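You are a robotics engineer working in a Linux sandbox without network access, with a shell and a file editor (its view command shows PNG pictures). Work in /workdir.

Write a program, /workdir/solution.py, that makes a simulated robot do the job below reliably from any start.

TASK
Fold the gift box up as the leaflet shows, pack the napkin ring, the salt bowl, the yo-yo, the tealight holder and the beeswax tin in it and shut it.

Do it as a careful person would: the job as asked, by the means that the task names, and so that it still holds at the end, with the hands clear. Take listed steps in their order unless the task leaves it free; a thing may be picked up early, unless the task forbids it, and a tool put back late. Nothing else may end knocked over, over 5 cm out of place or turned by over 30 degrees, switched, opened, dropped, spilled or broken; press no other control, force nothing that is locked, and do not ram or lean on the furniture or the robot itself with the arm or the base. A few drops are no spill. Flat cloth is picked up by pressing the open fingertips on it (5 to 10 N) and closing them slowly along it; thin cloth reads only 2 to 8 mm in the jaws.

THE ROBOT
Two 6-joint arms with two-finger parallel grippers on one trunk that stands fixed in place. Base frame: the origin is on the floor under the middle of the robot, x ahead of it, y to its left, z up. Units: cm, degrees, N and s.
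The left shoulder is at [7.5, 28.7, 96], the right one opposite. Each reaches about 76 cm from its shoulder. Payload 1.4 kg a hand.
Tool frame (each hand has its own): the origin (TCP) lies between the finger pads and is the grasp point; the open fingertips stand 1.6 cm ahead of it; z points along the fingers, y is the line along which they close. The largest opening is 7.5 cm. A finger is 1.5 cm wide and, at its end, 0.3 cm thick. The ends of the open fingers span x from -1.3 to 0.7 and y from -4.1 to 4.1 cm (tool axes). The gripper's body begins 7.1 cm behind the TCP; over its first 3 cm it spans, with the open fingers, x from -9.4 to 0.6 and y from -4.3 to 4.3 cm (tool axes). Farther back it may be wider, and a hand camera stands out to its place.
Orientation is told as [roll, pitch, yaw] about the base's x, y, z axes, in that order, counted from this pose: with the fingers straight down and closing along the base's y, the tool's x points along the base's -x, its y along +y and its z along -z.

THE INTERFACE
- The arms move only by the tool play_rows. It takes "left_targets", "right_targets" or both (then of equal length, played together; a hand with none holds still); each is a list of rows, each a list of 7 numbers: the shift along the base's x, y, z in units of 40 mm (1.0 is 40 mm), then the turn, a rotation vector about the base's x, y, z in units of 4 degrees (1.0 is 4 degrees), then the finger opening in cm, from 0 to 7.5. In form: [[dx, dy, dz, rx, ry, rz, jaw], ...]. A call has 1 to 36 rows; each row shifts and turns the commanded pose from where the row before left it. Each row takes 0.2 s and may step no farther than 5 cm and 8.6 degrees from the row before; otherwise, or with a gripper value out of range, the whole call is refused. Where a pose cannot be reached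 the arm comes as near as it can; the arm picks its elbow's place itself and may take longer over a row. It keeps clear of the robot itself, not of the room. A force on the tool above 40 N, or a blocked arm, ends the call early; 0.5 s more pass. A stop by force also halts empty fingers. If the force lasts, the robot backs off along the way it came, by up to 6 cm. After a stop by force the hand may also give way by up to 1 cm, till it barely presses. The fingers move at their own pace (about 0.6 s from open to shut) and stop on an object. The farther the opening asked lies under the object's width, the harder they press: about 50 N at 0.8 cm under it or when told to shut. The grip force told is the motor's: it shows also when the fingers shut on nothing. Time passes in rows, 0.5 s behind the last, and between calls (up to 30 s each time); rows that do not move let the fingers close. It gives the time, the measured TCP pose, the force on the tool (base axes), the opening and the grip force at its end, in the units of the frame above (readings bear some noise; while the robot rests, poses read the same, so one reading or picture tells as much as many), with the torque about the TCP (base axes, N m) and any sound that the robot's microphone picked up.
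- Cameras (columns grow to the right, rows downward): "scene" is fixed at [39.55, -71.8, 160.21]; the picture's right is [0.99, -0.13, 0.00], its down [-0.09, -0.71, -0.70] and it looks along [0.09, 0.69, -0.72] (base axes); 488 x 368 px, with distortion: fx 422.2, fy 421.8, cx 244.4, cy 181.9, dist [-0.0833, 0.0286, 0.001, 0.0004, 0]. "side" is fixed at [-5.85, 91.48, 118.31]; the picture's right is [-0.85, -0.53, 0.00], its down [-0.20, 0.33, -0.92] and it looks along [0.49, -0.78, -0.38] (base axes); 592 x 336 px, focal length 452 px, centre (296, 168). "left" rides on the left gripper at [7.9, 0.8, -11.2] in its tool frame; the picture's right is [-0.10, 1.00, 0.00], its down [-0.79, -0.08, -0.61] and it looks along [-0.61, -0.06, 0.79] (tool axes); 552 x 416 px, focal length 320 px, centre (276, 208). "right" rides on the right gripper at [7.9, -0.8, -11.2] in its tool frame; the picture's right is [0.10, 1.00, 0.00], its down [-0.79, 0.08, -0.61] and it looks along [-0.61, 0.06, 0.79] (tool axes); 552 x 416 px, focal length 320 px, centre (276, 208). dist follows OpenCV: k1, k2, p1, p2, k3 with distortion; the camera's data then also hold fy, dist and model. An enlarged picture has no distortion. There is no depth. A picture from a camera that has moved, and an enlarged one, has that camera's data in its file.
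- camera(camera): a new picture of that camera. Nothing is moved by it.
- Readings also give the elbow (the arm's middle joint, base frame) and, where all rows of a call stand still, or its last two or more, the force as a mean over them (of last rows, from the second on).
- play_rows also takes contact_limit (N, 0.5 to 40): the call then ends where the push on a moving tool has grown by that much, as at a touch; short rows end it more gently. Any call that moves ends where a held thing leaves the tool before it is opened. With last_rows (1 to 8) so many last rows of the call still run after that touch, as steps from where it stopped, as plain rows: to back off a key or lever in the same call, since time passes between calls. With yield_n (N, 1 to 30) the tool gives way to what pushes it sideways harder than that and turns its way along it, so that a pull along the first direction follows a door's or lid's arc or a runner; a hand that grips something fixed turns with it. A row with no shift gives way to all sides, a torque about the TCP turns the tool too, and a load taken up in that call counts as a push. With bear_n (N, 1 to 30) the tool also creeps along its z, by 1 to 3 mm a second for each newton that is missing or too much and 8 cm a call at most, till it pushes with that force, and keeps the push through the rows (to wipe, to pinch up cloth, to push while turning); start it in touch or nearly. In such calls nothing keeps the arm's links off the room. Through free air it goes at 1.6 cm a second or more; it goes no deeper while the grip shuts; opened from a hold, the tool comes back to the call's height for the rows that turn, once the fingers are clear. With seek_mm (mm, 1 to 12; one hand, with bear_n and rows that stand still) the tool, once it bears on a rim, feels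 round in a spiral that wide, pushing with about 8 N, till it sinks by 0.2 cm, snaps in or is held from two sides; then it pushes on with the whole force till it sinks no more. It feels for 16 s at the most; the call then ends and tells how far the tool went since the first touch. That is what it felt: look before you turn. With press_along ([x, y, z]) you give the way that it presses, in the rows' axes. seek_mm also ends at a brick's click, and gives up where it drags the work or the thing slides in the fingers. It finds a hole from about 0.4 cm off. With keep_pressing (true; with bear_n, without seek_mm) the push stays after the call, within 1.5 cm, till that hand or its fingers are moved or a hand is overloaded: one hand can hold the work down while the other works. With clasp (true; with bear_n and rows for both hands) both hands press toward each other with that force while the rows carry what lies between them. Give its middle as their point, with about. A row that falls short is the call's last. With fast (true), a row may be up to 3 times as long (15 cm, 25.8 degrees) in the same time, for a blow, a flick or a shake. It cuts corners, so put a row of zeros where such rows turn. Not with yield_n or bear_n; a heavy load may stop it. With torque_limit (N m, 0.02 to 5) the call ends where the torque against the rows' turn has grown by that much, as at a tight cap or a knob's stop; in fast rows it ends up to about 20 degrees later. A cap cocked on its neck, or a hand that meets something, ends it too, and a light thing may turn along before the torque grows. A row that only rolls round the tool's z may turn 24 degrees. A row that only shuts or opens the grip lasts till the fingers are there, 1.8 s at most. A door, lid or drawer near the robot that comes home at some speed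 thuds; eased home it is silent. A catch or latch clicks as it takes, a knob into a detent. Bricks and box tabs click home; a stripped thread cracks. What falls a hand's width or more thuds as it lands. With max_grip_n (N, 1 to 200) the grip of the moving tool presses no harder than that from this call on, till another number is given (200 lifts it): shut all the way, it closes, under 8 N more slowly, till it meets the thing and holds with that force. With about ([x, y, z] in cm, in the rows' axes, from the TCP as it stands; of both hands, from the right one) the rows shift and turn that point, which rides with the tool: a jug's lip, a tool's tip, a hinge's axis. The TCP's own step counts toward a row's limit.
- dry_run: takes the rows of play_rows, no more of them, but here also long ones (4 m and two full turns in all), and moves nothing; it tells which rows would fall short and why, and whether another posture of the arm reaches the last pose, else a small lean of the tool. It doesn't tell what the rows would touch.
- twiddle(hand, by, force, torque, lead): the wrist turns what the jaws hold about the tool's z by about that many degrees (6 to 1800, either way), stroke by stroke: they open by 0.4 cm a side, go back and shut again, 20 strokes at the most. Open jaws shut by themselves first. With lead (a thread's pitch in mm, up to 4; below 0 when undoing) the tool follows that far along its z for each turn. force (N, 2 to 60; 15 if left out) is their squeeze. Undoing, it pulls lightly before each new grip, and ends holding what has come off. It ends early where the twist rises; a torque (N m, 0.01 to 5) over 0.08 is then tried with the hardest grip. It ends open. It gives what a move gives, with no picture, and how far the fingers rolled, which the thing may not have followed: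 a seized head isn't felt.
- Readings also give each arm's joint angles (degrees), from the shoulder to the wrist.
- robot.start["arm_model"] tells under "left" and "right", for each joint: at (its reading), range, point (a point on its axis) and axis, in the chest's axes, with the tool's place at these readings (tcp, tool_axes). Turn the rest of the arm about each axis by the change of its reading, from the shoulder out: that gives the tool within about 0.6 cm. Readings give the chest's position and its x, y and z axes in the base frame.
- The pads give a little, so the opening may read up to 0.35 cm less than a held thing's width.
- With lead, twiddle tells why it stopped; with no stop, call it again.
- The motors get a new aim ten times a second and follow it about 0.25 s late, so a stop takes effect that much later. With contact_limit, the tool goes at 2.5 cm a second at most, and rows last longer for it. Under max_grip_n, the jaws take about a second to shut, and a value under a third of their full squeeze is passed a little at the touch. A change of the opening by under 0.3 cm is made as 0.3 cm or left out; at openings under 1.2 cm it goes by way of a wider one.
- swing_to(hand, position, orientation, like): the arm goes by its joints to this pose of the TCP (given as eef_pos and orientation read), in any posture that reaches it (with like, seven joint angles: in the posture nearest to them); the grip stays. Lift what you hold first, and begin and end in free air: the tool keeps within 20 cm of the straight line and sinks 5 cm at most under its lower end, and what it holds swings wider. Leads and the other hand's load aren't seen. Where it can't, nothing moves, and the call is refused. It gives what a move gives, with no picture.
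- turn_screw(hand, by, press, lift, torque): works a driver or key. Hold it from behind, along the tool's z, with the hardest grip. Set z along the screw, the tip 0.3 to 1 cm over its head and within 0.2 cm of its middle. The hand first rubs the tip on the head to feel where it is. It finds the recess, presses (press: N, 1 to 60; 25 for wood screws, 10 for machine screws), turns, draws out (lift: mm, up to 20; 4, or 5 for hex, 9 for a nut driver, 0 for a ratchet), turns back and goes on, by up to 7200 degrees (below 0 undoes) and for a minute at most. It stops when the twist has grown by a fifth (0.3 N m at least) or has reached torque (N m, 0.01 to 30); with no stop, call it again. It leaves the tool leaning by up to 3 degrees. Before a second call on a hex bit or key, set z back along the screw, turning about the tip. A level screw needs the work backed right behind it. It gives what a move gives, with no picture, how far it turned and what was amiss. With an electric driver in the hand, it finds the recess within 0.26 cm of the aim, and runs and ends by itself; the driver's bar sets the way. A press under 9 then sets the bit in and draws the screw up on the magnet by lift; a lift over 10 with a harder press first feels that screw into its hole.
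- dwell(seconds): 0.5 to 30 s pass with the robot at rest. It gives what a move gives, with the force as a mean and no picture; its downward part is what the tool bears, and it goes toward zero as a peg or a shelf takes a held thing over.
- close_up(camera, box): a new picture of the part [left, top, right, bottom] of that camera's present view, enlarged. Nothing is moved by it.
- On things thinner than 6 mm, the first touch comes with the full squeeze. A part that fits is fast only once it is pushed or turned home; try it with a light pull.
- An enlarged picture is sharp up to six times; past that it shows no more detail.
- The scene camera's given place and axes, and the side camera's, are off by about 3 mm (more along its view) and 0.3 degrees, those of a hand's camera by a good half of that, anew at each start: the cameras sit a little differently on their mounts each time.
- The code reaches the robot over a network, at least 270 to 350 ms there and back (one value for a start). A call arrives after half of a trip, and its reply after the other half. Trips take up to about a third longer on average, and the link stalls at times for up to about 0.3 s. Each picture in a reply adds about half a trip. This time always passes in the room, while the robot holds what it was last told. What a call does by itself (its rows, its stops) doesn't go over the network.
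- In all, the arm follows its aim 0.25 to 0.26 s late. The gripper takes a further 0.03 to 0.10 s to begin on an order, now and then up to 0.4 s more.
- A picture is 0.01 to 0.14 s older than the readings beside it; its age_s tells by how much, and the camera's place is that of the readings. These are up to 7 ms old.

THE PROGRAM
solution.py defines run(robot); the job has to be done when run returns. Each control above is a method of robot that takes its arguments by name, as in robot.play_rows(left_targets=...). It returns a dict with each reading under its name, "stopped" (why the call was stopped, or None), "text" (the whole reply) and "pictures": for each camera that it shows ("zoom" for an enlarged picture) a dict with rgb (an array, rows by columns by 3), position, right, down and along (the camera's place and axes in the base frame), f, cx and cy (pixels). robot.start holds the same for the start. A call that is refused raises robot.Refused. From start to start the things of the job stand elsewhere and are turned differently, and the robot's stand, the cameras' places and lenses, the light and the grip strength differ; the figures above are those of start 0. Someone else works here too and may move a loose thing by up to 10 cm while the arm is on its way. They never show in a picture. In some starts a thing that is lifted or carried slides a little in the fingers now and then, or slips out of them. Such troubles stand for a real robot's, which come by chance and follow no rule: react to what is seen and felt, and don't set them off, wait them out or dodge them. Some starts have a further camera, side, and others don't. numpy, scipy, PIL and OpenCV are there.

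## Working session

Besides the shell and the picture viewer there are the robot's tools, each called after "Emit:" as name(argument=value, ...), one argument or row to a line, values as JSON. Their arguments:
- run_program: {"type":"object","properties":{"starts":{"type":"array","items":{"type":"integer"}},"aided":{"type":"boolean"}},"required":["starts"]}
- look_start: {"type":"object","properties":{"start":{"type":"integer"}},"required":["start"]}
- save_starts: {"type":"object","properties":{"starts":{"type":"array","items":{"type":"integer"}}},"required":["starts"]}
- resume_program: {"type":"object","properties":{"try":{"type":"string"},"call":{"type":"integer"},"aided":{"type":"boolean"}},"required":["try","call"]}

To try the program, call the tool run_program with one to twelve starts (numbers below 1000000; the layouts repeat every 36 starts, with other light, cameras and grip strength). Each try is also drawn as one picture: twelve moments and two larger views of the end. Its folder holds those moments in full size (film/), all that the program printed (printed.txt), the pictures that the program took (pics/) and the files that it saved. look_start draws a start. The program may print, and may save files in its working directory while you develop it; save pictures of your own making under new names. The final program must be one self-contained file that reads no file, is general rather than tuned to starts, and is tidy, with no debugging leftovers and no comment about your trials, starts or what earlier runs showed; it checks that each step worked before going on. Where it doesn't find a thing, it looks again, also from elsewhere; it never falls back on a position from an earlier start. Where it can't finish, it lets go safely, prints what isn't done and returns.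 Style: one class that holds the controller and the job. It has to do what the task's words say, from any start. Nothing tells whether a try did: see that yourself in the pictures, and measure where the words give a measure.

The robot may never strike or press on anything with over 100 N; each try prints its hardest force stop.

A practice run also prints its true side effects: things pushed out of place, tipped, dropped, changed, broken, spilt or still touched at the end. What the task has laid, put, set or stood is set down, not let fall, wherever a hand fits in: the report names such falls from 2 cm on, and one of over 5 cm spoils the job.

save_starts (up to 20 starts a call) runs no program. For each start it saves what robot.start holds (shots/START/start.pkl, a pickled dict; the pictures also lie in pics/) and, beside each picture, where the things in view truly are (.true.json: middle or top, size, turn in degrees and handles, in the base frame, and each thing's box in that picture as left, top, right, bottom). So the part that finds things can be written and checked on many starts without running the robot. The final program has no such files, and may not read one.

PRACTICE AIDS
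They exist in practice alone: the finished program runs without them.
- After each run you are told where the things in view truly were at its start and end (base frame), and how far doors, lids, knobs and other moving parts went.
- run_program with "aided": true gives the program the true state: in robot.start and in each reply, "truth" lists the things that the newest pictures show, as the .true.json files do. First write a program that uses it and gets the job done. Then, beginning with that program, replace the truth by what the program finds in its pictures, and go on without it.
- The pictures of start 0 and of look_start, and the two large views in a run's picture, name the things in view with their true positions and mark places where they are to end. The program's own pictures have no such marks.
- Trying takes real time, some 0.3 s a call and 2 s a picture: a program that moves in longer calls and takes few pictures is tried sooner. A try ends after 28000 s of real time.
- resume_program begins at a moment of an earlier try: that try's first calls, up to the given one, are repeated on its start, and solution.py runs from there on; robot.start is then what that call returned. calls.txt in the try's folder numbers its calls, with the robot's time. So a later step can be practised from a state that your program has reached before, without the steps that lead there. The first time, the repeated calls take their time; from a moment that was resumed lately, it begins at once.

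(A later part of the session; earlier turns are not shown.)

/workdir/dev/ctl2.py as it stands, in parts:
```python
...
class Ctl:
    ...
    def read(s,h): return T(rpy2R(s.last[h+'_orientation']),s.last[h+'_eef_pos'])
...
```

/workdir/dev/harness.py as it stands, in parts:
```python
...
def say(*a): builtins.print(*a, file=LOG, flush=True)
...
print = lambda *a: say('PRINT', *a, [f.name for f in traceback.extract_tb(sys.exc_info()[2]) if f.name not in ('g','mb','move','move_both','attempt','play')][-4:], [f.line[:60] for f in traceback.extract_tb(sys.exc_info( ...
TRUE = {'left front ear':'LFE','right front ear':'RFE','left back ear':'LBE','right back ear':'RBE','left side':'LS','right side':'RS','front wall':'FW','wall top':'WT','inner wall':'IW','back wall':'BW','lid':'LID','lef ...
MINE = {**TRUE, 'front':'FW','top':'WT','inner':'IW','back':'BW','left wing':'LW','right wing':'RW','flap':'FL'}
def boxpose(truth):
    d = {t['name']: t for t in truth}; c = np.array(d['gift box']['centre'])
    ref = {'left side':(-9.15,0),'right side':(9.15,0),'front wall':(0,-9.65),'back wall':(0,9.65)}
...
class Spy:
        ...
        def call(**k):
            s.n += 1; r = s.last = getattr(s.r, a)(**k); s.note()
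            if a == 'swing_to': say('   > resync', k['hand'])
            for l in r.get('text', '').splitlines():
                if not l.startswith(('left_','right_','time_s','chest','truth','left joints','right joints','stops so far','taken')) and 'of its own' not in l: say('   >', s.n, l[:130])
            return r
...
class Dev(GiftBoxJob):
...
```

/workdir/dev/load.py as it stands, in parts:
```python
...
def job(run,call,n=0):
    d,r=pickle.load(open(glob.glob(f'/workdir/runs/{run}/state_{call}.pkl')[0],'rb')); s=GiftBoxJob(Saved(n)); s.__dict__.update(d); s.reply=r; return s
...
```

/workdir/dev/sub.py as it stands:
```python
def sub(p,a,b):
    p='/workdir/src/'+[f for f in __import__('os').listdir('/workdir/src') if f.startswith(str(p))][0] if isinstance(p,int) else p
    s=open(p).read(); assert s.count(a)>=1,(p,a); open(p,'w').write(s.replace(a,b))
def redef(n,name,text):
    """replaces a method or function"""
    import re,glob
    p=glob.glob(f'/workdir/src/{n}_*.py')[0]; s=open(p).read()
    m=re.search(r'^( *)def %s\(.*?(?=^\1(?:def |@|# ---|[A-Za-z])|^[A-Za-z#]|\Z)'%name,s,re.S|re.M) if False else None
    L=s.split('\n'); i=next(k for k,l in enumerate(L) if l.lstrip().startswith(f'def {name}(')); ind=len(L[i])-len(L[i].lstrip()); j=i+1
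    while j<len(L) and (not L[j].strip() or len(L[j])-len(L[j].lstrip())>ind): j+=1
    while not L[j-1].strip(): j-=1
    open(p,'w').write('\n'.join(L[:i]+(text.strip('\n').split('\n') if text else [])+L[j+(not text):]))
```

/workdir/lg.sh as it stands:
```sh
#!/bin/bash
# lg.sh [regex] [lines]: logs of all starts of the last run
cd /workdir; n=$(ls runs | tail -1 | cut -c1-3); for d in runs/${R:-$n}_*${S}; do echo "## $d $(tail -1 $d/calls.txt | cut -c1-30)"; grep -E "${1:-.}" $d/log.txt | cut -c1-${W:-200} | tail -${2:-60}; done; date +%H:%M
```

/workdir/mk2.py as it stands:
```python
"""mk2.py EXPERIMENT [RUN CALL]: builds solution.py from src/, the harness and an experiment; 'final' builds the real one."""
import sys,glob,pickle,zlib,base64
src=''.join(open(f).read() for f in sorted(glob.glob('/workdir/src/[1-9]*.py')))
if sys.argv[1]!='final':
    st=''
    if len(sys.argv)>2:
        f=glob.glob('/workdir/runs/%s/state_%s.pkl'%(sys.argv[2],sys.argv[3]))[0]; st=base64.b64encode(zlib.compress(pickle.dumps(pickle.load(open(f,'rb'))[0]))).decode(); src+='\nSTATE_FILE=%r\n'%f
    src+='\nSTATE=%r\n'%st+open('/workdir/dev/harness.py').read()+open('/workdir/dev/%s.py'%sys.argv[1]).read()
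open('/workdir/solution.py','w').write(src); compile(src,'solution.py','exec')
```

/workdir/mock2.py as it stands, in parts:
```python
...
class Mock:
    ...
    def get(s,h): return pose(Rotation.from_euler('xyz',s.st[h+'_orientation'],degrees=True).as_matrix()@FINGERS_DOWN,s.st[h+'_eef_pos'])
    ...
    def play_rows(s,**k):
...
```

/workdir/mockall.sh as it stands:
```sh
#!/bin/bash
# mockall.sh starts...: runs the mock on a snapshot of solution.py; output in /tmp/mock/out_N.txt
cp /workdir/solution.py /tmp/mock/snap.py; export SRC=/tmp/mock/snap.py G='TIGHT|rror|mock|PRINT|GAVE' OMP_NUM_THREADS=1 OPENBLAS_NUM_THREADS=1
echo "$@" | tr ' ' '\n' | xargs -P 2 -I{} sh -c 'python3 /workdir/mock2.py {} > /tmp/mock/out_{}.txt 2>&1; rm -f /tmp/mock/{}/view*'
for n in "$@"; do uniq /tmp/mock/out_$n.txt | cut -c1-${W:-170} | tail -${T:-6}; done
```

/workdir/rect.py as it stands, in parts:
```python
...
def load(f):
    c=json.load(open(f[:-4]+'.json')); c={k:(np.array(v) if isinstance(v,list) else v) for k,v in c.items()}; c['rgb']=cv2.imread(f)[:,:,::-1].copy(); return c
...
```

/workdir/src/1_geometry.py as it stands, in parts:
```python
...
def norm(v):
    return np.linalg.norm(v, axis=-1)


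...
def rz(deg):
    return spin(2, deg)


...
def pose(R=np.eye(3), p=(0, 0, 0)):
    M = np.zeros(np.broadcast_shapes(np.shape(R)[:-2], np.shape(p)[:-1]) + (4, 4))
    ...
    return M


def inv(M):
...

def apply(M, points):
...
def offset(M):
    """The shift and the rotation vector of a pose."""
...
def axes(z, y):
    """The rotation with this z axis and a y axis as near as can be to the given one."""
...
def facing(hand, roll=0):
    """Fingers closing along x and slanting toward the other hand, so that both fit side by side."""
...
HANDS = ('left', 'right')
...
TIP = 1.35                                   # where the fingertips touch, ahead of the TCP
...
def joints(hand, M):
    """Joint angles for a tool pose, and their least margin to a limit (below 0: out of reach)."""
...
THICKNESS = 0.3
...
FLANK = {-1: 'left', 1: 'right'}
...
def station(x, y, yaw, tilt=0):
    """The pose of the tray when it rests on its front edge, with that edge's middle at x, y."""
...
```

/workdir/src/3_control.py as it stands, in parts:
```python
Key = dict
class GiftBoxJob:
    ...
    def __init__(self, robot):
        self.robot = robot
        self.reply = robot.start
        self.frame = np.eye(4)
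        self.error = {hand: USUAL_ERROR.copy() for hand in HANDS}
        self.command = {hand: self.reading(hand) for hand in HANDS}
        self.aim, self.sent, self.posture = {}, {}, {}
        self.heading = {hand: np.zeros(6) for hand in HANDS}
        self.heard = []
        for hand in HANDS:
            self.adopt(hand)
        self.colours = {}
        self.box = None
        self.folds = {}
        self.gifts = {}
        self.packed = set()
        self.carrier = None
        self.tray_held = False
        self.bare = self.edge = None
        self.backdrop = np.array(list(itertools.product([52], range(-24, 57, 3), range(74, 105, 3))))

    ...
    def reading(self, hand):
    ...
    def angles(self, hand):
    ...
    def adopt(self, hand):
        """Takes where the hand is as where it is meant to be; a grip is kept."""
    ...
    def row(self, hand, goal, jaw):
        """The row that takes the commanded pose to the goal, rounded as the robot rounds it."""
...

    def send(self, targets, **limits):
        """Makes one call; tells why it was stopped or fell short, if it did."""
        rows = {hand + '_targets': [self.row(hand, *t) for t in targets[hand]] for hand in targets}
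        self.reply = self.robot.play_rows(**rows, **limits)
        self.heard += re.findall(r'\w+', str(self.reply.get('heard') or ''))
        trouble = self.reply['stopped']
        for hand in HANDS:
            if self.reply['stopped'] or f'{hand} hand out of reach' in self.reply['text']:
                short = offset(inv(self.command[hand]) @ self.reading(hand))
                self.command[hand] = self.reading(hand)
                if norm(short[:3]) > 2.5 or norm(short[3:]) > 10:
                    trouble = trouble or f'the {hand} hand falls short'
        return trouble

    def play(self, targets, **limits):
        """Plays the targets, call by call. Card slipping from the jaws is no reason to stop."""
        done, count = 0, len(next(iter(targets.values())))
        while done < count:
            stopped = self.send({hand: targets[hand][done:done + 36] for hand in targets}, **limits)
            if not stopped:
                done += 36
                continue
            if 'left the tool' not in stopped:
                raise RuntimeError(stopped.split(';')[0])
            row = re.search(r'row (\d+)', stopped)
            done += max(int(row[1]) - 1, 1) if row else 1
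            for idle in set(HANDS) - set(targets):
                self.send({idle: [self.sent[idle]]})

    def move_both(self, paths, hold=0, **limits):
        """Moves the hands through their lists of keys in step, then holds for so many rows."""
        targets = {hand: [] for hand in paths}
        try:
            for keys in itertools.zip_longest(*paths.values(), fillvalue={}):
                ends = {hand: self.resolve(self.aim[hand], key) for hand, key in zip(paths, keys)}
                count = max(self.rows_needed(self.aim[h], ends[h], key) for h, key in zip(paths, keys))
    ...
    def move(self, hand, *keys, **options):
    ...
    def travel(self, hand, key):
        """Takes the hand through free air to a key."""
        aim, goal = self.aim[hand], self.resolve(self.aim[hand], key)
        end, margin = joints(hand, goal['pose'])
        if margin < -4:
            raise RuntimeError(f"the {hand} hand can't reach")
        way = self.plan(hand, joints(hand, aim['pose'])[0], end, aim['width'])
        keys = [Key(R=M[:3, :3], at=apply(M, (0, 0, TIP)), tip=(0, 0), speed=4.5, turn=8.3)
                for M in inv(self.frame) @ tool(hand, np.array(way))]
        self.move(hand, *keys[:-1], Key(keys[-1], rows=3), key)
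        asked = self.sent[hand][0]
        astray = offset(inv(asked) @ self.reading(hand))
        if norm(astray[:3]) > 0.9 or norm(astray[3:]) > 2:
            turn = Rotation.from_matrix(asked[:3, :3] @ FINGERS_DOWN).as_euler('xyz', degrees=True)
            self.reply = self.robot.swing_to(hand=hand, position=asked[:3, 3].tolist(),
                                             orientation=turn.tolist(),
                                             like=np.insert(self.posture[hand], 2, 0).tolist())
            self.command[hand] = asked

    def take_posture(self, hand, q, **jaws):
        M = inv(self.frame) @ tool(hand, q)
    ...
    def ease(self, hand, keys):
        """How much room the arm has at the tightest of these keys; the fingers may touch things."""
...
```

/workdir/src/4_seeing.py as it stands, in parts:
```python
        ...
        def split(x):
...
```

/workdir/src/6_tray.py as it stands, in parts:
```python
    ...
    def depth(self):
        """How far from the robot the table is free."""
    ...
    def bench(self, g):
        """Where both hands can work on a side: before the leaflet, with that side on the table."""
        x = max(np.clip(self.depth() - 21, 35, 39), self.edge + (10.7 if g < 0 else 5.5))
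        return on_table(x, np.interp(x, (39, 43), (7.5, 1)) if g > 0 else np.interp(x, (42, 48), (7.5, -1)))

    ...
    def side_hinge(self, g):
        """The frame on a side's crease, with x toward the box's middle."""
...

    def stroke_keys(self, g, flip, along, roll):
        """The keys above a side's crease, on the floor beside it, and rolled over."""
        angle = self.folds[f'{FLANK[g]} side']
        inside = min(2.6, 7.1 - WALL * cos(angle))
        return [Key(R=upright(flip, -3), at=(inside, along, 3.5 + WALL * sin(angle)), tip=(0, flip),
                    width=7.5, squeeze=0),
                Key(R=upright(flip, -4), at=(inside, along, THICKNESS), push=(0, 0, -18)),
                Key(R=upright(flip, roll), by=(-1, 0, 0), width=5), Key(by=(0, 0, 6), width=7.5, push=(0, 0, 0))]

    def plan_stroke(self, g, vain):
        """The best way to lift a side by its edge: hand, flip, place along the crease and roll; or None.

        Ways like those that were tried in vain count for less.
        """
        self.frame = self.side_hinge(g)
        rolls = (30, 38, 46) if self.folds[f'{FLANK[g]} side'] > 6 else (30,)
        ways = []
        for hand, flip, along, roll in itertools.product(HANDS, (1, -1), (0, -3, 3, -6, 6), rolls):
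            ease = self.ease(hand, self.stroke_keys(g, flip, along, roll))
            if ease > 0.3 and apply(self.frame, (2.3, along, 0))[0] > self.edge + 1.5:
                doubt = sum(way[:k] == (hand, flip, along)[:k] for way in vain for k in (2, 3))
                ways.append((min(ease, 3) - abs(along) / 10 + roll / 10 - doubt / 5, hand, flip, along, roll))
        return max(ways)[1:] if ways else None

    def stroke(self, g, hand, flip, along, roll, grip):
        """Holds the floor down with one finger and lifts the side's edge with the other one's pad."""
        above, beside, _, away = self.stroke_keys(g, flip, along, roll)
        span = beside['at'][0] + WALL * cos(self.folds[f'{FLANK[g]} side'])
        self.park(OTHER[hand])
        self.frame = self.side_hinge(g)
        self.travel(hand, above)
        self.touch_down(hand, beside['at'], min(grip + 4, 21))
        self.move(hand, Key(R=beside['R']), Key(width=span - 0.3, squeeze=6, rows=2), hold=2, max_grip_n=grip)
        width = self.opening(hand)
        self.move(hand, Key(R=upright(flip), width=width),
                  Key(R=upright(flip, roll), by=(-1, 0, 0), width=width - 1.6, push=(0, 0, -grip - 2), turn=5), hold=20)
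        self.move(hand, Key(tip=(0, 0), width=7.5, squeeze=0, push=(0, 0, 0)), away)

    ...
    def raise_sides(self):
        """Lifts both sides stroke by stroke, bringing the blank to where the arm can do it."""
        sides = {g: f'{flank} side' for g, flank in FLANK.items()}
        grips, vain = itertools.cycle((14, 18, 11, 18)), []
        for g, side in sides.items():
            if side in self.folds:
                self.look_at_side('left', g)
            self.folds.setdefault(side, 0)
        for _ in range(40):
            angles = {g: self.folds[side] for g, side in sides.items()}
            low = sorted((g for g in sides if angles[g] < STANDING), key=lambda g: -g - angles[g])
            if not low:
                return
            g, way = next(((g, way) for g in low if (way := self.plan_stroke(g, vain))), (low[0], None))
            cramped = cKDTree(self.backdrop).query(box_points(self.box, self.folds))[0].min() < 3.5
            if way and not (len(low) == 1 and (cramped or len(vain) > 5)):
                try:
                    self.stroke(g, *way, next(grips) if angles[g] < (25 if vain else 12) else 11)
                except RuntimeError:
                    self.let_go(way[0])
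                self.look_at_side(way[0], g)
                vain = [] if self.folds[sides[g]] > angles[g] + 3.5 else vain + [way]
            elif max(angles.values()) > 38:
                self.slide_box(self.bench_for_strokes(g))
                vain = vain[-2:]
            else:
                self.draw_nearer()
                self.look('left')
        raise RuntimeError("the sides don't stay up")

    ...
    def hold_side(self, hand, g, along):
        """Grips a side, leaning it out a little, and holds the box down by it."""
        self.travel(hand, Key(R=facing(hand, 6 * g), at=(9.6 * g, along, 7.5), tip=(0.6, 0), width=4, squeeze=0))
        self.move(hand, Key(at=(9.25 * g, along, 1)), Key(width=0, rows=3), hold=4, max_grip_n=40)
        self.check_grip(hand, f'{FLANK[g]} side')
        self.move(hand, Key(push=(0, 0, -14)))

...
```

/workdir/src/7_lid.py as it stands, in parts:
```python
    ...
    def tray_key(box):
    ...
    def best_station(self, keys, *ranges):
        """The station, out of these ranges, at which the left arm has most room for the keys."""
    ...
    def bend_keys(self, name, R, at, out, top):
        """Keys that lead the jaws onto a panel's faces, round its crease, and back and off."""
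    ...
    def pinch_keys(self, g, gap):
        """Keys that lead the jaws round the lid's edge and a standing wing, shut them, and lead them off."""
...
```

```bash
cd /workdir; for s in 8 14 5; do grep -B5 -m1 'PRINT' runs/115_start$s/log.txt | cut -c1-150; done; grep -B3 -A9 PRINT runs/115_start18/log.txt | cut -c1-190;  grep -B6 -A9 PRINT runs/115_start19/log.txt | cut -c1-170; grep -h -E '^(sink_tabs|roll_front)' runs/115_*/log.txt | cut -c1-110
```

```text
stroke -1 left 1 -6 30 11 3w7.5F2
 look 227 l 1.00 (36.6,13.8,6) err-0.2,-0.7,-0.2 LS=3/3
   > 229 left hand out of reach, approached as far as the arm can: row 12 (row 12: the arm would meet the robot's body; short by 0.4 cm and
stroke -1 left 1 -3 30 18 3w7.4F1
   > 230 left hand out of reach, approached as far as the arm can: row 1 (row 1: the arm would meet the robot's body; short by 0.4 cm and 0
PRINT Trouble in raising the sides: the left hand falls short ['raise_sides', 'let_go'] ['self.move(hand, Key(push=(0, 0, 0)), Key(by=0.3 * up),']
stroke -1 left 1 0 30 11 3w7.5F2
 look 237 l 0.99 (38.3,23.4,-2) err0.0,-0.4,-0.1 LS=2/3
   > 239 left hand out of reach, approached as far as the arm can: row 12 (row 12: the arm would meet the robot's body; short by 0.5 cm and
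stroke -1 left -1 0 30 18 3w7.5F0
   > 240 left hand out of reach, approached as far as the arm can: row 1 (row 1: the arm would meet the robot's body; short by 0.4 cm and 1
PRINT Trouble in raising the sides: the left hand falls short ['raise_sides', 'let_go'] ['self.move(hand, Key(push=(0, 0, 0)), Key(by=0.3 * up),']
stroke -1 left 1 -6 30 11 10w7.5F1
 look 234 l 0.99 (36.6,14.3,7) err-0.1,-0.3,-0.0 LS=11/10
   > 236 left hand out of reach, approached as far as the arm can: row 11 (row 11: the arm would meet the robot's body; short by 0.7 cm and
stroke -1 left 1 -3 46 18 10w7.5F2
   > 237 left hand out of reach, approached as far as the arm can: row 1 (row 1: the arm would meet the robot's body; short by 0.4 cm and 1
PRINT Trouble in raising the sides: the left hand falls short ['raise_sides', 'let_go'] ['self.move(hand, Key(push=(0, 0, 0)), Key(by=0.3 * up),']
roll_front 91/98/43w3.6F6 91/97/60w2.5F4 90/70/110w0.9F4 88/74/90w1.8F4
   > 373 stopped in row 4 (left hand): the force on the tool passed its limit at 40 N (the readings are from after the stop); the commanded
sink_tabs 90/70/110w7.0F1 90/70/110w7.0F24 90/70/110w7.0F24
PRINT Trouble in folding the front wall: stopped in row 4 (left hand): the force on the tool passed its limit at 40 N (the readings are from after the stop) ['fold_front', 'sink_tabs'] ["sel
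   > resync right
 look 380 l 1.00 (39.5,7.7,1) err0.2,-0.3,-0.1 
   > resync left
 look 385 r 0.42!FW 0.43!FW 0.61 0.84 0.86 1.00 1.00 (39.5,7.8,1) err0.1,-0.1,0.1 
   > 393 heard: click, click
sink_tabs 90/90/91w7.5F27 90/90/90w7.5F9 89/89/91w7.0F10 89/89/91w7.3F1
 look 400 r 0.49!FW 0.61 0.60 0.90 0.83 1.00 1.00 (39.7,7.4,2) err0.1,-0.3,0.2 
== folding the front wall call 400 t 1262 cpu 37
 look 403 r 1.00 (39.9,7.3,1) err0.4,-0.4,-0.1 
fold_back 91w0.2F14 35w0.2F2 35w3.2F2
== folding the back wall call 443 t 1484 cpu 41
 look 447 r 1.00 (40.9,6.5,5) err-0.1,-0.3,0.1 
 look 454 l 0.85 (37.6,-1.4,36) err0.1,-0.1,0.1 BW=34/35 LW=2/1
   > 457 left hand out of reach, approached as far as the arm can: row 20 (row 20: the arm would meet the robot's body; short by 0.3 cm and
fold_wing -1 ?w0.9F6 ?w5.0F1 ?w5.0F1
PRINT Trouble in folding the left wing: the left hand falls short ['fold_wing', 'bend'] ["self.move('left', *around, hold=28)"]
 look 466 l 1.00 (40.5,0.5,15) err-0.0,-0.0,-0.2 
 look 471 r 0.99 (40.0,0.4,15) err-0.5,0.0,-0.2 
 look 479 l 0.98 (38.3,1.1,36) err-0.2,-0.2,-0.6 BW=32/35 LW=40/47
 look 488 l 0.98 (38.4,1.9,35) err0.1,0.4,-0.6 BW=30/35 LW=83/84
 look 497 l 0.98 (38.3,1.5,34) err-0.2,0.0,-2.2 BW=33/35 LW=98/97
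fold_wing -1 125w4.2F1 163w1.6F2 97w7.5F2
== folding the left wing call 497 t 1683 cpu 48
 look 503 l 0.91 (38.2,-0.9,36) err-0.0,-0.3,0.4 BW=30/35 RW=5/0
 look 512 l 0.91 (38.1,-0.9,37) err0.1,-0.3,0.1 BW=30/35 RW=82/80
roll_front 91/98/52w3.4F7 91/97/60w2.9F1 90/71/110w0.9F3 90/70/108w1.7F2
sink_tabs 90/91/90w7.5F28 90/91/90w7.5F8 89/89/90w7.0F12 89/89/90w7.3F0
roll_front 91/98/42w3.6F5 91/97/60w2.6F4 90/70/110w0.9F6 89/74/92w1.8F4
sink_tabs 90/90/90w7.5F27 90/90/90w7.5F9 89/89/90w7.0F10 89/89/90w7.3F1
roll_front 91/98/43w3.6F5 91/97/59w2.5F4 90/70/110w0.9F4 89/75/90w1.7F3
sink_tabs 90/90/90w7.5F28 90/90/90w7.5F10 89/89/90w7.0F8 89/89/90w7.3F1
roll_front 91/98/47w3.6F5 91/97/60w2.7F3 90/70/111w0.9F5 89/73/93w1.8F2
sink_tabs 90/91/90w7.5F27 90/91/90w7.5F10 89/89/90w7.0F9 89/89/90w7.5F2
roll_front 91/98/48w3.6F7 91/97/60w2.6F3 90/70/110w0.9F4 90/70/108w1.7F4
sink_tabs 90/89/91w7.5F25 90/89/91w7.5F9 89/88/91w7.0F9 89/88/91w7.3F1
roll_front 91/98/43w3.6F6 91/97/60w2.5F4 90/70/110w0.9F4 88/74/90w1.8F4
sink_tabs 90/70/110w7.0F1 90/70/110w7.0F24 90/70/110w7.0F24
sink_tabs 90/90/91w7.5F27 90/90/90w7.5F9 89/89/91w7.0F10 89/89/91w7.3F1
roll_front 91/98/48w3.6F5 91/96/61w2.6F4 90/70/110w0.9F4 90/70/108w1.7F2
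sink_tabs 90/91/90w7.5F29 90/91/90w7.5F9 89/90/90w7.0F7 89/90/90w7.3F1
roll_front 91/98/50w3.3F6 91/96/61w2.7F2 90/70/110w0.9F2 89/73/92w1.7F5
sink_tabs 90/90/90w7.5F27 90/90/90w7.5F9 89/89/90w7.0F9 89/89/90w7.5F1
roll_front 91/98/45w3.6F6 91/97/60w2.6F4 90/71/109w0.9F4 90/76/102w1.7F5
sink_tabs 90/91/90w7.5F28 90/91/90w7.5F9 89/90/90w7.0F10 89/90/90w7.5F3
roll_front 91/98/42w3.6F6 91/96/60w2.5F5 90/70/110w0.9F5 89/72/98w1.5F3
sink_tabs 90/90/90w7.5F28 90/91/90w7.5F9 89/89/90w7.0F10 89/89/90w7.3F1
roll_front 91/98/48w3.6F7 91/96/60w2.7F2 90/70/110w0.9F4 90/70/108w1.7F1
sink_tabs 90/90/90w7.5F28 90/90/90w7.5F10 89/89/90w7.0F8 89/89/90w7.3F1
```

```bash
cd /workdir; sed -n 370,375p runs/115_start18/calls.txt | cut -c1-330; ls runs/115_start18 | grep -v -E 'view_|state_' ; cat > /tmp/t.py <<'E'
exec(open('/workdir/dev/load.py').read())
import os,re
for d in sorted(glob.glob('runs/115_*')):
    m=re.search(r'== folding the back wall call (\d+)',open(d+'/log.txt').read())
    if not m: continue
    s=job(d[5:],m[1]); s.frame=s.box; out=[]
    for g in (-1,1):
        wing=f'{FLANK[g]} wing'
        b=s.bend_keys(wing, axes((0, -1, 0), (0, 0, -g)), (11.1 * g, 29.3, 0.15), (0, 5.5, 0), 143)
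        keys = sum(b, [])[::3] + sum(s.pinch_keys(g, 1.6), [])
        for xs,ys in (((43,41),(-9,-6)),((45,43,41),(-9,-6))):
            st=s.best_station(keys, xs, ys, (36, 28, 20), range(8, 39, 6)); box=s.box
            s.frame=s.box=station(*st); out.append('%s %.1f/%.1f'%(st,s.ease('left',keys),s.ease('right',[s.tray_key(np.eye(4))]))); s.box=box
    print(d[5:],s.edge,s.depth(),'%.0f'%s.folds['back'],*out)
E
python3 /tmp/t.py
```

```text
370 1149.1 s play_rows
371 1153.2 s play_rows
372 1155.2 s play_rows
373 1156.9 s play_rows
374 1159.5 s play_rows
375 1162.4 s play_rows
calls.txt
film
film.png
log.txt
pics
printed.txt
solution.py
115_start0 27.5 70.0 31 (43, -9, 36, 26) 1.2/5.5 (43, -9, 36, 26) 1.2/5.5 (43, -9, 36, 14) 2.3/7.2 (45, -9, 36, 14) 3.1/5.9
115_start14 27.0 74.0 33 (43, -9, 36, 20) 1.5/7.5 (43, -9, 36, 20) 1.5/7.5 (43, -9, 36, 14) 2.7/7.5 (45, -9, 36, 8) 3.6/7.5
115_start15 22.0 63.5 34 (43, -9, 36, 20) 0.7/7.1 (43, -9, 36, 20) 0.7/7.1 (43, -9, 36, 14) 3.0/7.5 (45, -9, 36, 8) 3.4/7.2
115_start16 21.5 69.0 32 (43, -6, 36, 26) 1.2/5.3 (43, -6, 36, 26) 1.2/5.3 (43, -9, 36, 14) 3.1/7.4 (45, -9, 36, 14) 3.9/6.0
115_start17 21.0 62.0 35 (43, -9, 36, 20) 0.9/7.5 (43, -9, 36, 20) 0.9/7.5 (43, -9, 36, 14) 3.1/7.5 (45, -9, 36, 8) 3.8/7.5
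115_start18 22.0 63.5 32 (43, -9, 36, 20) 1.4/6.9 (43, -9, 36, 20) 1.4/6.9 (43, -9, 36, 14) 3.0/7.5 (45, -9, 36, 8) 3.0/7.0
115_start19 26.5 69.5 34 (43, -9, 36, 14) 0.6/7.0 (43, -9, 36, 14) 0.6/7.0 (43, -9, 36, 14) 3.0/7.0 (45, -9, 36, 8) 3.1/6.4
115_start5 17.5 61.0 34 (43, -6, 36, 26) 1.3/4.2 (43, -6, 36, 26) 1.3/4.2 (43, -9, 36, 14) 3.1/6.5 (45, -9, 36, 14) 3.9/5.0
115_start6 27.0 71.0 34 (43, -9, 36, 26) 1.0/5.0 (43, -9, 36, 26) 1.0/5.0 (43, -9, 36, 14) 2.8/6.7 (45, -9, 36, 8) 3.6/6.0
115_start7 21.5 63.5 34 (43, -9, 36, 20) 0.8/7.4 (43, -9, 36, 20) 0.8/7.4 (43, -9, 36, 14) 2.9/7.5 (45, -9, 36, 8) 3.9/7.5
115_start8 17.5 56.5 33 (43, -6, 36, 26) 1.3/4.0 (43, -6, 36, 26) 1.3/4.0 (43, -9, 36, 14) 3.2/6.3 (45, -9, 36, 14) 4.0/4.8
```

```bash
cd /workdir; cat > /tmp/t.py <<'E'
exec(open('/workdir/dev/load.py').read())
import os,re
for d in ['runs/115_start19','runs/115_start15','runs/115_start8']:
    m=re.search(r'== folding the back wall call (\d+)',open(d+'/log.txt').read())
    s=job(d[5:],m[1]); s.frame=s.box; out=[]; g=-1
    wing=f'{FLANK[g]} wing'
    b=s.bend_keys(wing, axes((0, -1, 0), (0, 0, -g)), (11.1 * g, 29.3, 0.15), (0, 5.5, 0), 143)
    keys = sum(b, [])[::3] + sum(s.pinch_keys(g, 1.6), [])
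    for st in itertools.product((41,43,45,47),(-12,-9,-6,-3),(28,36,44,52),(14,20,26)):
        s.frame=s.box=station(*st); out.append((round(s.ease('left',keys),1),st,round(s.ease('right',[s.tray_key(np.eye(4))]),1)))
    print(d); print(*['%.1f %s %.1f;'%o for o in sorted(out)[::-1][:14]])
E
python3 /tmp/t.py
```

```text
runs/115_start19
1.5 (47, -3, 44, 26) -7.7; 1.3 (47, -3, 44, 20) -6.0; 0.8 (45, -12, 36, 20) 5.2; 0.7 (43, -6, 36, 26) 4.9; 0.6 (43, -9, 36, 14) 7.0; 0.5 (43, -9, 36, 26) 5.3; 0.4 (45, -9, 36, 20) 4.7; 0.3 (47, -6, 44, 20) -3.5; 0.3 (45, -3, 44, 26) -4.0; 0.2 (47, -6, 44, 26) -5.5; 0.2 (43, -9, 36, 20) 6.3; 0.2 (41, -6, 36, 26) 6.5; 0.1 (45, -12, 36, 14) 6.2; -0.1 (47, -12, 36, 14) 4.6;
runs/115_start15
1.5 (47, -3, 44, 26) -7.7; 1.5 (47, -3, 44, 20) -6.0; 0.8 (47, -6, 44, 26) -5.5; 0.7 (45, -12, 36, 14) 7.1; 0.7 (43, -9, 36, 26) 6.2; 0.7 (43, -9, 36, 20) 7.1; 0.6 (47, -6, 44, 20) -3.5; 0.5 (45, -3, 44, 26) -4.0; 0.4 (45, -12, 36, 20) 6.1; 0.3 (43, -9, 36, 14) 7.5; 0.3 (41, -6, 36, 26) 7.3; 0.2 (43, -6, 36, 26) 5.8; -0.0 (45, -3, 44, 20) -2.4; -0.0 (45, -9, 36, 20) 5.7;
runs/115_start8
1.7 (47, -3, 44, 26) -7.7; 1.3 (43, -6, 36, 26) 4.0; 1.1 (47, -3, 44, 20) -6.0; 1.0 (45, -9, 36, 20) 3.8; 0.5 (45, -3, 44, 26) -4.0; 0.5 (43, -9, 36, 26) 4.5; 0.4 (45, -12, 36, 14) 5.5; 0.4 (43, -9, 36, 20) 5.5; 0.3 (47, -12, 36, 14) 3.7; 0.3 (45, -12, 36, 20) 4.3; 0.2 (45, -12, 36, 26) 2.9; 0.2 (41, -6, 36, 26) 5.7; 0.1 (43, -9, 36, 14) 6.3; 0.1 (41, -12, 36, 14) 7.5;
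```

```bash
cd /workdir; grep -h -o 'out of reach, approached.*' runs/*/log.txt runs/*/printed.txt 2>/dev/null | awk '{print length($0), $0}' | sort -rn | cut -c1-420 | awk 'NR<=3 || NR%40==0' | head -12; grep -n 'out of reach' mock2.py | head
```

```text
139 out of reach, approached as far as the arm can: row 10 (row 10: joint 6 at its end (1 is at the shoulder); short by 0.8 cm and 6.0 degrees)
139 out of reach, approached as far as the arm can: row 10 (row 10: joint 6 at its end (1 is at the shoulder); short by 0.4 cm and 2.0 degrees)
139 out of reach, approached as far as the arm can: row 10 (row 10: joint 4 at its end (1 is at the shoulder); short by 0.6 cm and 5.0 degrees)
119 out of reach, approached as far as the arm can: row 17 (row 17: the arm would meet the robot's body; short by 2.1 cm an
```

```bash
cd /workdir; grep -A1 'out of reach' runs/104_*/log.txt runs/115_*/log.txt runs/094_*/log.txt | grep -v '^--' | sed 's/runs.//; s/.log.txt//; s/out of reach, approached as far as the arm can//' | cut -c1-130; grep -c resync runs/115_*/log.txt | tr '\n' ' ' | sed 's/runs.115_start//g; s/.log.txt//g'
```

```text
104_start1:   > 254 left hand : row 12 (row 12: the arm would meet the robot's body; short by 0.4 cm and
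104_start1-stroke -1 left 1 0 30 14 0w7.5F1
104_start1:   > 255 left hand : row 1 (row 1: the arm would meet the robot's body; short by 0.5 cm and 1
104_start1-   > resync left
104_start1:   > 270 left hand : row 12 (row 12: the arm would meet the robot's body; short by 0.6 cm and
104_start1-stroke -1 left 1 0 30 14 0w7.5F1
104_start1:   > 271 left hand : row 1 (row 1: the arm would meet the robot's body; short by 0.4 cm and 1
104_start1-   > resync left
104_start1:   > 286 left hand : row 12 (row 12: the arm would meet the robot's body; short by 0.6 cm and
104_start1-stroke -1 left 1 -3 30 14 0w7.5F1
104_start1:   > 287 left hand : row 1 (row 1: the arm would meet the robot's body; short by 0.5 cm and 1
104_start1-   > resync left
104_start1:   > 302 left hand : row 12 (row 12: the arm would meet the robot's body; short by 0.6 cm and
104_start1-stroke -1 left 1 -6 30 14 0w7.5F1
104_start1:   > 303 left hand : row 1 (row 1: the arm would meet the robot's body; short by 0.4 cm and 1
104_start1-   > resync left
115_start14:   > 239 left hand : row 12 (row 12: the arm would meet the robot's body; short by 0.5 cm and
115_start14-stroke -1 left -1 0 30 18 3w7.5F0
115_start14:   > 240 left hand : row 1 (row 1: the arm would meet the robot's body; short by 0.4 cm and 1
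115_start14-PRINT Trouble in raising the sides: the left hand falls short ['raise_sides', 'let_go'] ['self.move(hand, Key(push=(0,
115_start19:   > 457 left hand : row 20 (row 20: the arm would meet the robot's body; short by 0.3 cm and
115_start19-fold_wing -1 ?w0.9F6 ?w5.0F1 ?w5.0F1
115_start5:   > 236 left hand : row 11 (row 11: the arm would meet the robot's body; short by 0.7 cm and
115_start5-stroke -1 left 1 -3 46 18 10w7.5F2
115_start5:   > 237 left hand : row 1 (row 1: the arm would meet the robot's body; short by 0.4 cm and 1
115_start5-PRINT Trouble in raising the sides: the left hand falls short ['raise_sides', 'let_go'] ['self.move(hand, Key(push=(0, 
115_start5:   > 238 left hand : row 2 (row 2: the arm would meet the robot's body; short by 0.3 cm and 0
115_start5-   > resync left
115_start8:   > 229 left hand : row 12 (row 12: the arm would meet the robot's body; short by 0.4 cm and
115_start8-stroke -1 left 1 -3 30 18 3w7.4F1
115_start8:   > 230 left hand : row 1 (row 1: the arm would meet the robot's body; short by 0.4 cm and 0
115_start8-PRINT Trouble in raising the sides: the left hand falls short ['raise_sides', 'let_go'] ['self.move(hand, Key(push=(0, 
115_start8:   > 263 left hand : row 12 (row 12: the arm would meet the robot's body; short by 0.6 cm and
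115_start8-stroke -1 left 1 0 46 18 20w7.5F1
115_start8:   > 264 left hand : row 1 (row 1: the arm would meet the robot's body; short by 0.5 cm and 1
115_start8-PRINT Trouble in raising the sides: the left hand falls short ['raise_sides', 'let_go'] ['self.move(hand, Key(push=(0, 
0:1 14:2 15:2 16:0 17:0 18:3 19:1 5:2 6:2 7:1 8:2 9:1 
```

```bash
cd /workdir; grep -h -A2 'out of reach' runs/0[0-6]*/log.txt runs/0[0-6]*/printed.txt 2>/dev/null | cut -c1-330 | head -40; grep -h -o 'the commanded pose is.*' runs/*/log.txt runs/*/printed.txt | sort | uniq -c | sort -rn | head -5
```

```text
   > left hand out of reach, approached as far as the arm can: row 11 (row 11: the arm would meet the robot's body; short by 1.6 cm and 6.0 degrees)
LW grip box0.0,-0.1,0 FW=90 WT=91 LS=91 RS=89 LID=-2 LBE=91 RBE=89 l[-2.1  4.7  1.5] dR[6 0 1] w5.83 g0 F[ 0 -1  0]
   TIGHT joint/body/table/arms [22.  -1.4  7.8 30.9] 
--
   > left hand out of reach, approached as far as the arm can: row 6 (row 6: the arm would meet the robot's body; short by 1.2 cm and 4.0 degrees)
LW grip box-0.9,-0.7,6 tilt 8 FW=90 WT=89 LS=90 RS=89 LID=-2 LBE=91 RBE=89 l[1.2 6.1 5.7] dR[19 -5  2] w5.32 g0 F[ 0 -3  1]
LW roll box-0.9,-0.7,6 tilt 8 FW=90 WT=89 LS=90 RS=89 LID=-2 LBE=91 RBE=89 l[1.9 5.8 7.7] dR[ 11  -5 -15] w0.0 g25 F[-1  0 -1]
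   > left hand out of reach, approached as far as the arm can: row 6 (row 6: joint 4 at its end (1 is at the shoulder); short by 0.3 cm and 4.0 degrees)
LW roll box-0.8,-0.8,6 tilt 8 FW=90 WT=89 LS=90 RS=89 LID=-2 LBE=91 RBE=89 l[2.7 5.6 7.9] dR[ -1 -39 -20] w0.0 g26 F[-1 -1 -1]
held box-0.9,-0.7,6 tilt 7 FW=90 WT=89 LS=90 RS=89 LID=-2 LBE=91 RBE=89
--
   > left hand out of reach, approached as far as the arm can: row 10 (row 10: joint 4 at its end (1 is at the shoulder); short by 0.6 cm and 5.0 degrees)
   > left hand out of reach, approached as far as the arm can: row 1 (row 1: joint 4 at its end (1 is at the shoulder); short by 1.8 cm and 4.0 degrees)
RW grip box-3.7,-1.9,24 tilt 12 FW=90 WT=89 FL=-11 LS=90 LID=-2 RS=89 LBE=91 RBE=89 l[-0.5 -3.4  1.4] dR[ 5 36 11] w0.86 g37 F[-1 -1  0]
   > stopped in row 12 (left hand): the held thing left the tool; the commanded pose is now the measured one
--
   > left hand out of reach, approached as far as the arm can: row 10 (row 10: joint 6 at its end (1 is at the shoulder); short by 0.4 cm and 2.0 degrees)
free box0.2,0.1,1 LS=84
later box0.2,0.1,1 LS=84
--
   > left hand out of reach, approached as far as the arm can: row 10 (row 10: joint 6 at its end (1 is at the shoulder); short by 0.8 cm and 6.0 degrees)
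free box1.0,-0.3,0 LS=85 LBE=-6 LFE=-6
later box1.0,-0.3,0 LS=85 LBE=-6 LFE=-6
     79 the commanded pose is now the measured one
      3 the commanded pose is now the me
      2 the commanded pose is now the mea
      1 the commanded pose is now the measured o
      1 the commanded pose is now the measured 
```

```bash
cd /workdir; cat > dev/g3.py <<'E'
def experiment(robot):
    s=Dev(robot); h='right'
    def rep(tag):
        say(tag,'t%.1f'%s.reply['time_s'],'cmd-read',offset(inv(s.reading(h))@s.command[h]),'q',s.angles(h).round(),'F',s.reply[h+'_contact_force'],s.reply['stopped'],[l for l in s.reply['text'].splitlines() if 'reach' in l or 'command' in l])
    def raw(goals):
        rows=[s.row(h,g,7.5) for g in goals]; s.reply=robot.play_rows(right_targets=rows)
    s.take_posture(h,(-20,40,110,30,90,90)); rep('ready')
    for press in (0,1):
        if press:
            s.take_posture(h,(-20,40,110,30,90,90)); s.frame=np.eye(4)
            p=apply(s.aim[h]['pose'],(0,0,TIP)); s.move(h,Key(at=(p[0],p[1],77)),Key(at=(p[0],p[1],74),speed=.3),Key(push=(0,0,-15))); rep('pressed')
        C=s.command[h]; sg=1 if joints(h,C@pose(rz(5)))[0][5]>joints(h,C)[0][5] else -1
        goals=[C@pose(rz(sg*4*i)) for i in range(1,21)]
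        raw(goals); rep('rolled')
        k=int(re.search(r'row (\d+)',s.reply['text'])[1]); s.command[h]=goals[k-1]; rep(' vs row')
        s.command[h]=s.reading(h); raw([s.command[h]]*3); rep('zero rows')
        C2=s.command[h]; raw([C2@pose(rz(-sg*8*i)) for i in (1,2,3)]); rep('back')
        s.adopt(h); s.move(h,Key(by=(0,0,8))); rep('up')
E
python3 mk2.py g3
```

```text
(no output)
```

Emit:
run_program(
  starts=[8],
)

```text
start 8: the program ran to its end; ended at 28 s after 13 calls; force stops 0; side effects: none; picture: runs/116_start8/film.png
truly, at the start (base frame, cm): gift box middle [32.2, 19.5, 74.1], turned -23.0 degrees; napkin ring middle [24.9, -5.5, 75.2], turned 85.0 degrees; gift box inside top [32.2, 19.7, 74.3], turned -23.0 degrees; salt bowl middle [46.3, -17.5, 75.2], turned 118.0 degrees; yo-yo middle [22.2, -25.1, 75.2], turned 98.0 degrees; tealight holder middle [30.7, -21.7, 75.2], turned 23.0 degrees; beeswax tin middle [40.8, -6.9, 75.0], turned 109.0 degrees; gift box front wall middle [27.4, 8.4, 74.1], turned to -0.0 degrees (shut 90.0, open 0.0); gift box wall top middle [26.3, 5.8, 74.1], turned to -0.0 degrees (shut 90.0, open 0.0); gift box right front ear middle [38.0, 3.7, 74.1], turned to -0.0 degrees (shut 90.0, open 0.0); gift box inner wall middle [25.2, 3.3, 74.1], turned to 0.0 degrees (shut 90.0, open 0.0); gift box right side middle [42.9, 15.0, 74.1], turned to 0.0 degrees (shut 90.0, open 0.0); gift box left front ear middle [16.7, 12.9, 74.1], turned to -0.0 degrees (shut 90.0, open 0.0); gift box left side middle [21.5, 24.1, 74.1], turned to 0.0 degrees (shut 90.0, open 0.0); gift box back wall middle [36.9, 30.7, 74.1], turned to -0.0 degrees (shut 90.0, open 0.0); gift box right back ear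 middle [47.6, 26.1, 74.1], turned to 0.0 degrees (shut 90.0, open 0.0)
truly, at the end (base frame, cm): gift box middle [32.2, 19.5, 74.1], turned -23.0 degrees; napkin ring middle [24.9, -5.5, 75.2], turned 85.0 degrees; gift box inside top [32.2, 19.7, 74.3], turned -23.0 degrees; salt bowl middle [46.3, -17.5, 75.2], turned 118.0 degrees; yo-yo middle [22.2, -25.1, 75.2], turned 98.0 degrees; tealight holder middle [30.7, -21.7, 75.2], turned 23.0 degrees; beeswax tin middle [40.8, -6.9, 75.0], turned 109.0 degrees; gift box front wall middle [27.4, 8.4, 74.1], turned to -0.0 degrees (shut 90.0, open 0.0); gift box wall top middle [26.3, 5.8, 74.1], turned to -0.0 degrees (shut 90.0, open 0.0); gift box right front ear middle [38.0, 3.7, 74.1], turned to -0.0 degrees (shut 90.0, open 0.0); gift box inner wall middle [25.2, 3.3, 74.1], turned to 0.0 degrees (shut 90.0, open 0.0); gift box right side middle [42.9, 15.0, 74.1], turned to 0.0 degrees (shut 90.0, open 0.0); gift box left front ear middle [16.7, 12.9, 74.1], turned to -0.0 degrees (shut 90.0, open 0.0); gift box left side middle [21.5, 24.1, 74.1], turned to 0.0 degrees (shut 90.0, open 0.0); gift box back wall middle [36.9, 30.7, 74.1], turned to -0.0 degrees (shut 90.0, open 0.0); gift box right back ear middle [47.6, 26.1, 74.1], turned to 0.0 degrees (shut 90.0, open 0.0)
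truly, parts that move: gift box front wall turns from 90 (shut) to 0 (open) degrees: -0 at the start, -0 to -0 on the way, -0 at the end; gift box wall top turns from 90 (shut) to 0 (open) degrees: -0 at the start, -0 to -0 on the way, -0 at the end; gift box right front ear turns from 90 (shut) to 0 (open) degrees: -0 at the start, -0 to -0 on the way, -0 at the end; gift box inner wall turns from 90 (shut) to 0 (open) degrees: 0 at the start, 0 to 0 on the way, 0 at the end; gift box right side turns from 90 (shut) to 0 (open) degrees: 0 at the start, 0 to 0 on the way, 0 at the end; gift box left front ear turns from 90 (shut) to 0 (open) degrees: -0 at the start, -0 to -0 on the way, -0 at the end; gift box left side turns from 90 (shut) to 0 (open) degrees: 0 at the start, 0 to 0 on the way, 0 at the end; gift box back wall turns from 90 (shut) to 0 (open) degrees: -0 at the start, -0 to -0 on the way, -0 at the end
```

```bash
cd /workdir; W=460 ./lg.sh
```

```text
## runs/116_start8 13 28.0 s play_rows
   > resync right
ready t6.6 cmd-read [-1.77  0.04  1.94 -0.44 -4.38  0.48] q [-20.  38. 109.  34.  86.  90.] F [0.2, 2.2, 11.0] None []
rolled t9.0 cmd-read [ 0.    0.04  1.88 -1.47 -0.47 54.03] q [-20.  35. 115.  31.  89. 116.] F [-1.8, -2.0, 12.8] None ['right hand out of reach, approached as far as the arm can: row 8 (row 8: joint 6 at its end (1 is at the shoulder); short by 0.1 cm and 4.0 degrees)']
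 vs row t9.0 cmd-read [ 0.    0.04  1.88 -1.16 -1.    6.02] q [-20.  35. 115.  31.  89. 116.] F [-1.8, -2.0, 12.8] None ['right hand out of reach, approached as far as the arm can: row 8 (row 8: joint 6 at its end (1 is at the shoulder); short by 0.1 cm and 4.0 degrees)']
zero rows t10.5 cmd-read [-0.01  0.01 -0.   -0.   -0.   -0.  ] q [-20.  35. 115.  31.  89. 116.] F [-1.5, -1.3, 12.7] None []
back t11.9 cmd-read [-1.3  -0.01  0.09  0.49 -3.62 -1.63] q [-20.  38. 110.  32.  86.  94.] F [-0.1, 1.5, 10.6] None []
up t13.5 cmd-read [ 0.1   0.08 -2.13  0.88  0.11 -1.13] q [-20.  29. 108.  42.  86.  95.] F [-0.2, -0.1, -0.3] None []
   > resync right
pressed t21.0 cmd-read [-0.93 -2.93  3.6   5.51 -3.6  -0.44] q [-20.  38. 109.  34.  91.  90.] F [1.2, -1.5, 20.5] None []
rolled t23.4 cmd-read [-0.3  -2.33  3.53  1.37 -4.15 52.48] q [-21.  35. 115.  33.  93. 116.] F [-2.5, -5.4, 21.8] None ['right hand out of reach, approached as far as the arm can: row 8 (row 8: joint 6 at its end (1 is at the shoulder); short by 0.2 cm and 5.0 degrees)']
 vs row t23.4 cmd-read [-0.3  -2.33  3.53  2.83 -3.1   4.47] q [-21.  35. 115.  33.  93. 116.] F [-2.5, -5.4, 21.8] None ['right hand out of reach, approached as far as the arm can: row 8 (row 8: joint 6 at its end (1 is at the shoulder); short by 0.2 cm and 5.0 degrees)']
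zero rows t24.9 cmd-read [-0.   -0.   -0.01 -0.   -0.   -0.  ] q [-21.  35. 115.  33.  93. 116.] F [-2.3, -4.8, 22.2] None []
back t26.3 cmd-read [-1.35 -0.43  0.12  1.86 -1.51 -1.67] q [-20.  37. 111.  33.  92.  95.] F [2.4, 0.2, 17.5] None []
up t28.0 cmd-read [-0.71  2.3  -3.85 -3.56  2.1   0.06] q [-18.  29. 111.  44.  94.  97.] F [-0.8, -1.3, -1.7] None []
08:11
```

```bash
cd /workdir; cat > /tmp/e.py <<'E'
exec(open('/workdir/dev/sub.py').read())
redef(3,'send','''
    def send(self, targets, **limits):
        """Makes one call; tells why it ended early, if it did."""
        rows = {hand + '_targets': [self.row(hand, *t) for t in targets[hand]] for hand in targets}
        self.reply = self.robot.play_rows(**rows, **limits)
        self.heard += re.findall(r'\\w+', str(self.reply.get('heard') or ''))
        short = re.search(r'\\w+ hand out of reach.*?row (\\d+).*', self.reply['text'])
        if self.reply['stopped']:
            self.command = {hand: self.reading(hand) for hand in HANDS}
        elif short:
            self.command.update({hand: targets[hand][int(short[1]) - 1][0] for hand in targets})
            self.unsure.update(targets)
        return self.reply['stopped'] or short and short[0]
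''')
redef(3,'play','''
    def play(self, targets, **limits):
        """Plays the targets, call by call.

        Card slipping from the jaws is no reason to stop, nor is a row that falls a little short.
        """
        done, lost, count = 0, 0, len(next(iter(targets.values())))
        while done < count:
            trouble = self.send({hand: targets[hand][done:done + 36] for hand in targets}, **limits)
            if not trouble:
                done += 36
                continue
            short = re.search(r'short by ([\\d.]+) cm and ([\\d.]+)', trouble)
            lost += float(short[1]) + float(short[2]) / 8 if short else 0
            if lost > 1.6 or not (short or 'left the tool' in trouble):
                raise RuntimeError(re.split('[;,]', trouble)[0])
            row = re.search(r'row (\\d+)', trouble)
            done += max(int(row[1]) - 1, 1) if row else 1
            for idle in set(HANDS) - set(targets):
                self.send({idle: [self.sent[idle]]})
''')
sub(3,"""        self.aim, self.sent, self.posture = {}, {}, {}
""","""        self.unsure = set()                  # hands whose commanded pose is known only roughly
        self.aim, self.sent, self.posture = {}, {}, {}
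""")
sub(3,"if norm(astray[:3]) > 0.9 or norm(astray[3:]) > 2:","if hand in self.unsure or norm(astray[:3]) > 0.9 or norm(astray[3:]) > 2:")
sub(3,"""            self.command[hand] = asked
""","""            self.command[hand] = asked
            self.unsure.discard(hand)
""")
sub(6,"np.interp(x, (39, 43), (7.5, 1))","np.interp(x, (37, 43), (7.5, 1))")
sub(6,"""Key(R=facing(hand, 6 * g), at=(9.6 * g, along, 7.5), tip=(0.6, 0), width=4, squeeze=0))
        self.move(hand, Key(at=(9.25 * g, along, 1)), Key(width=0, rows=3), hold=4, max_grip_n=40)""",
"""Key(R=facing(hand, 3 * g - 3), at=(9.6 * g, along, 7.5), tip=(0.6, 0), width=4, squeeze=0))
        self.move(hand, Key(R=facing(hand, 6 * g), at=(9.25 * g, along, 1)), Key(width=0, rows=3), hold=4, max_grip_n=40)""")
sub(6,"def stroke_keys(self, g, flip, along, roll):","def stroke_keys(self, g, flip, along, roll, grip):")
sub(6,"at=(inside, along, THICKNESS), push=(0, 0, -18)),","at=(inside, along, THICKNESS), push=(0, 0, -min(grip + 4, 21))),")
redef(6,'plan_stroke','''
    def plan_stroke(self, g, vain):
        """The best way to lift a side by its edge: hand, flip, place along the crease, roll and grip; or None.

        Ways like those that were tried in vain count for less.
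        """
        self.frame, angle = self.side_hinge(g), self.folds[f'{FLANK[g]} side']
        rolls = (30, 38, 46) if angle > 6 else (30,)
        grip = ((18, 14) if angle < 12 else (11, 14, 18))[len(vain) % (2 if angle < 12 else 3)]
        ways = []
        for hand, *way in itertools.product(HANDS, (1, -1), (0, -3, 3, -6, 6), rolls, {grip, min(grip, 14)}):
            flip, along, roll, force = way
            ease = self.ease(hand, self.stroke_keys(g, *way))
            if ease > 0.4 and apply(self.frame, (2.3, along, 0))[0] > self.edge + 1.5:
                doubt = sum(other[:k] == (hand, flip, along)[:k] for other in vain for k in (2, 3))
                ways.append((min(ease, 3) + (roll - abs(along)) / 10 + force / 2 - doubt / 5, hand, *way))
        return max(ways)[1:] if ways else None
''')
sub(6,"grip = ((18, 14) if angle < 12 else (11, 14, 18))[len(vain) % (2 if angle < 12 else 3)]","grip = ((18, 14, 18) if angle < 12 else (11, 14, 18))[len(vain) % 3]")
sub(6,"above, beside, _, away = self.stroke_keys(g, flip, along, roll)","above, beside, _, away = self.stroke_keys(g, flip, along, roll, grip)")
sub(6,"beside['at'], min(grip + 4, 21))","beside['at'], -beside['push'][2])")
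sub(6,"grips, vain = itertools.cycle((14, 18, 11, 18)), []","vain = []")
sub(6,"self.stroke(g, *way, next(grips) if angles[g] < (25 if vain else 12) else 11)","self.stroke(g, *way)")
sub(6,"(cramped or len(vain) > 5)","(cramped or len(vain) > 3)")
sub(6,"vain = vain[-2:]","vain = vain[-1:]")
E
python3 /tmp/e.py; python3 mk2.py g2; T=4 timeout 570 ./mockall.sh 8 9 22 23
```

```text
TIGHT left joint 17.0 [ 32.  15. 158.  -5.  71. -53.] body/table/leaflet/arm [ 0.6 -1.4 23.4 12.2] ['hold_side', 'move', 'mb', 'move_both']
TIGHT left joint 21.0 [ 39.  18. 154.  -6.  73. -45.] body/table/leaflet/arm [ 0.7 -1.7 23.5 23.3] ['hold_side', 'move', 'mb', 'move_both']
mock 8 calls 596 time 1699
mock 9 calls 572 time 1644
mock 22 calls 586 time 1685
TIGHT left joint 16.7 [ 32.  15. 158.  -5.  71. -52.] body/table/leaflet/arm [ 0.4 -1.4 23.7 12. ] ['hold_side', 'move', 'mb', 'move_both']
TIGHT left joint 20.7 [ 40.  18. 154.  -7.  73. -45.] body/table/leaflet/arm [ 0.5 -1.7 23.8 23.2] ['hold_side', 'move', 'mb', 'move_both']
mock 23 calls 605 time 1703
```

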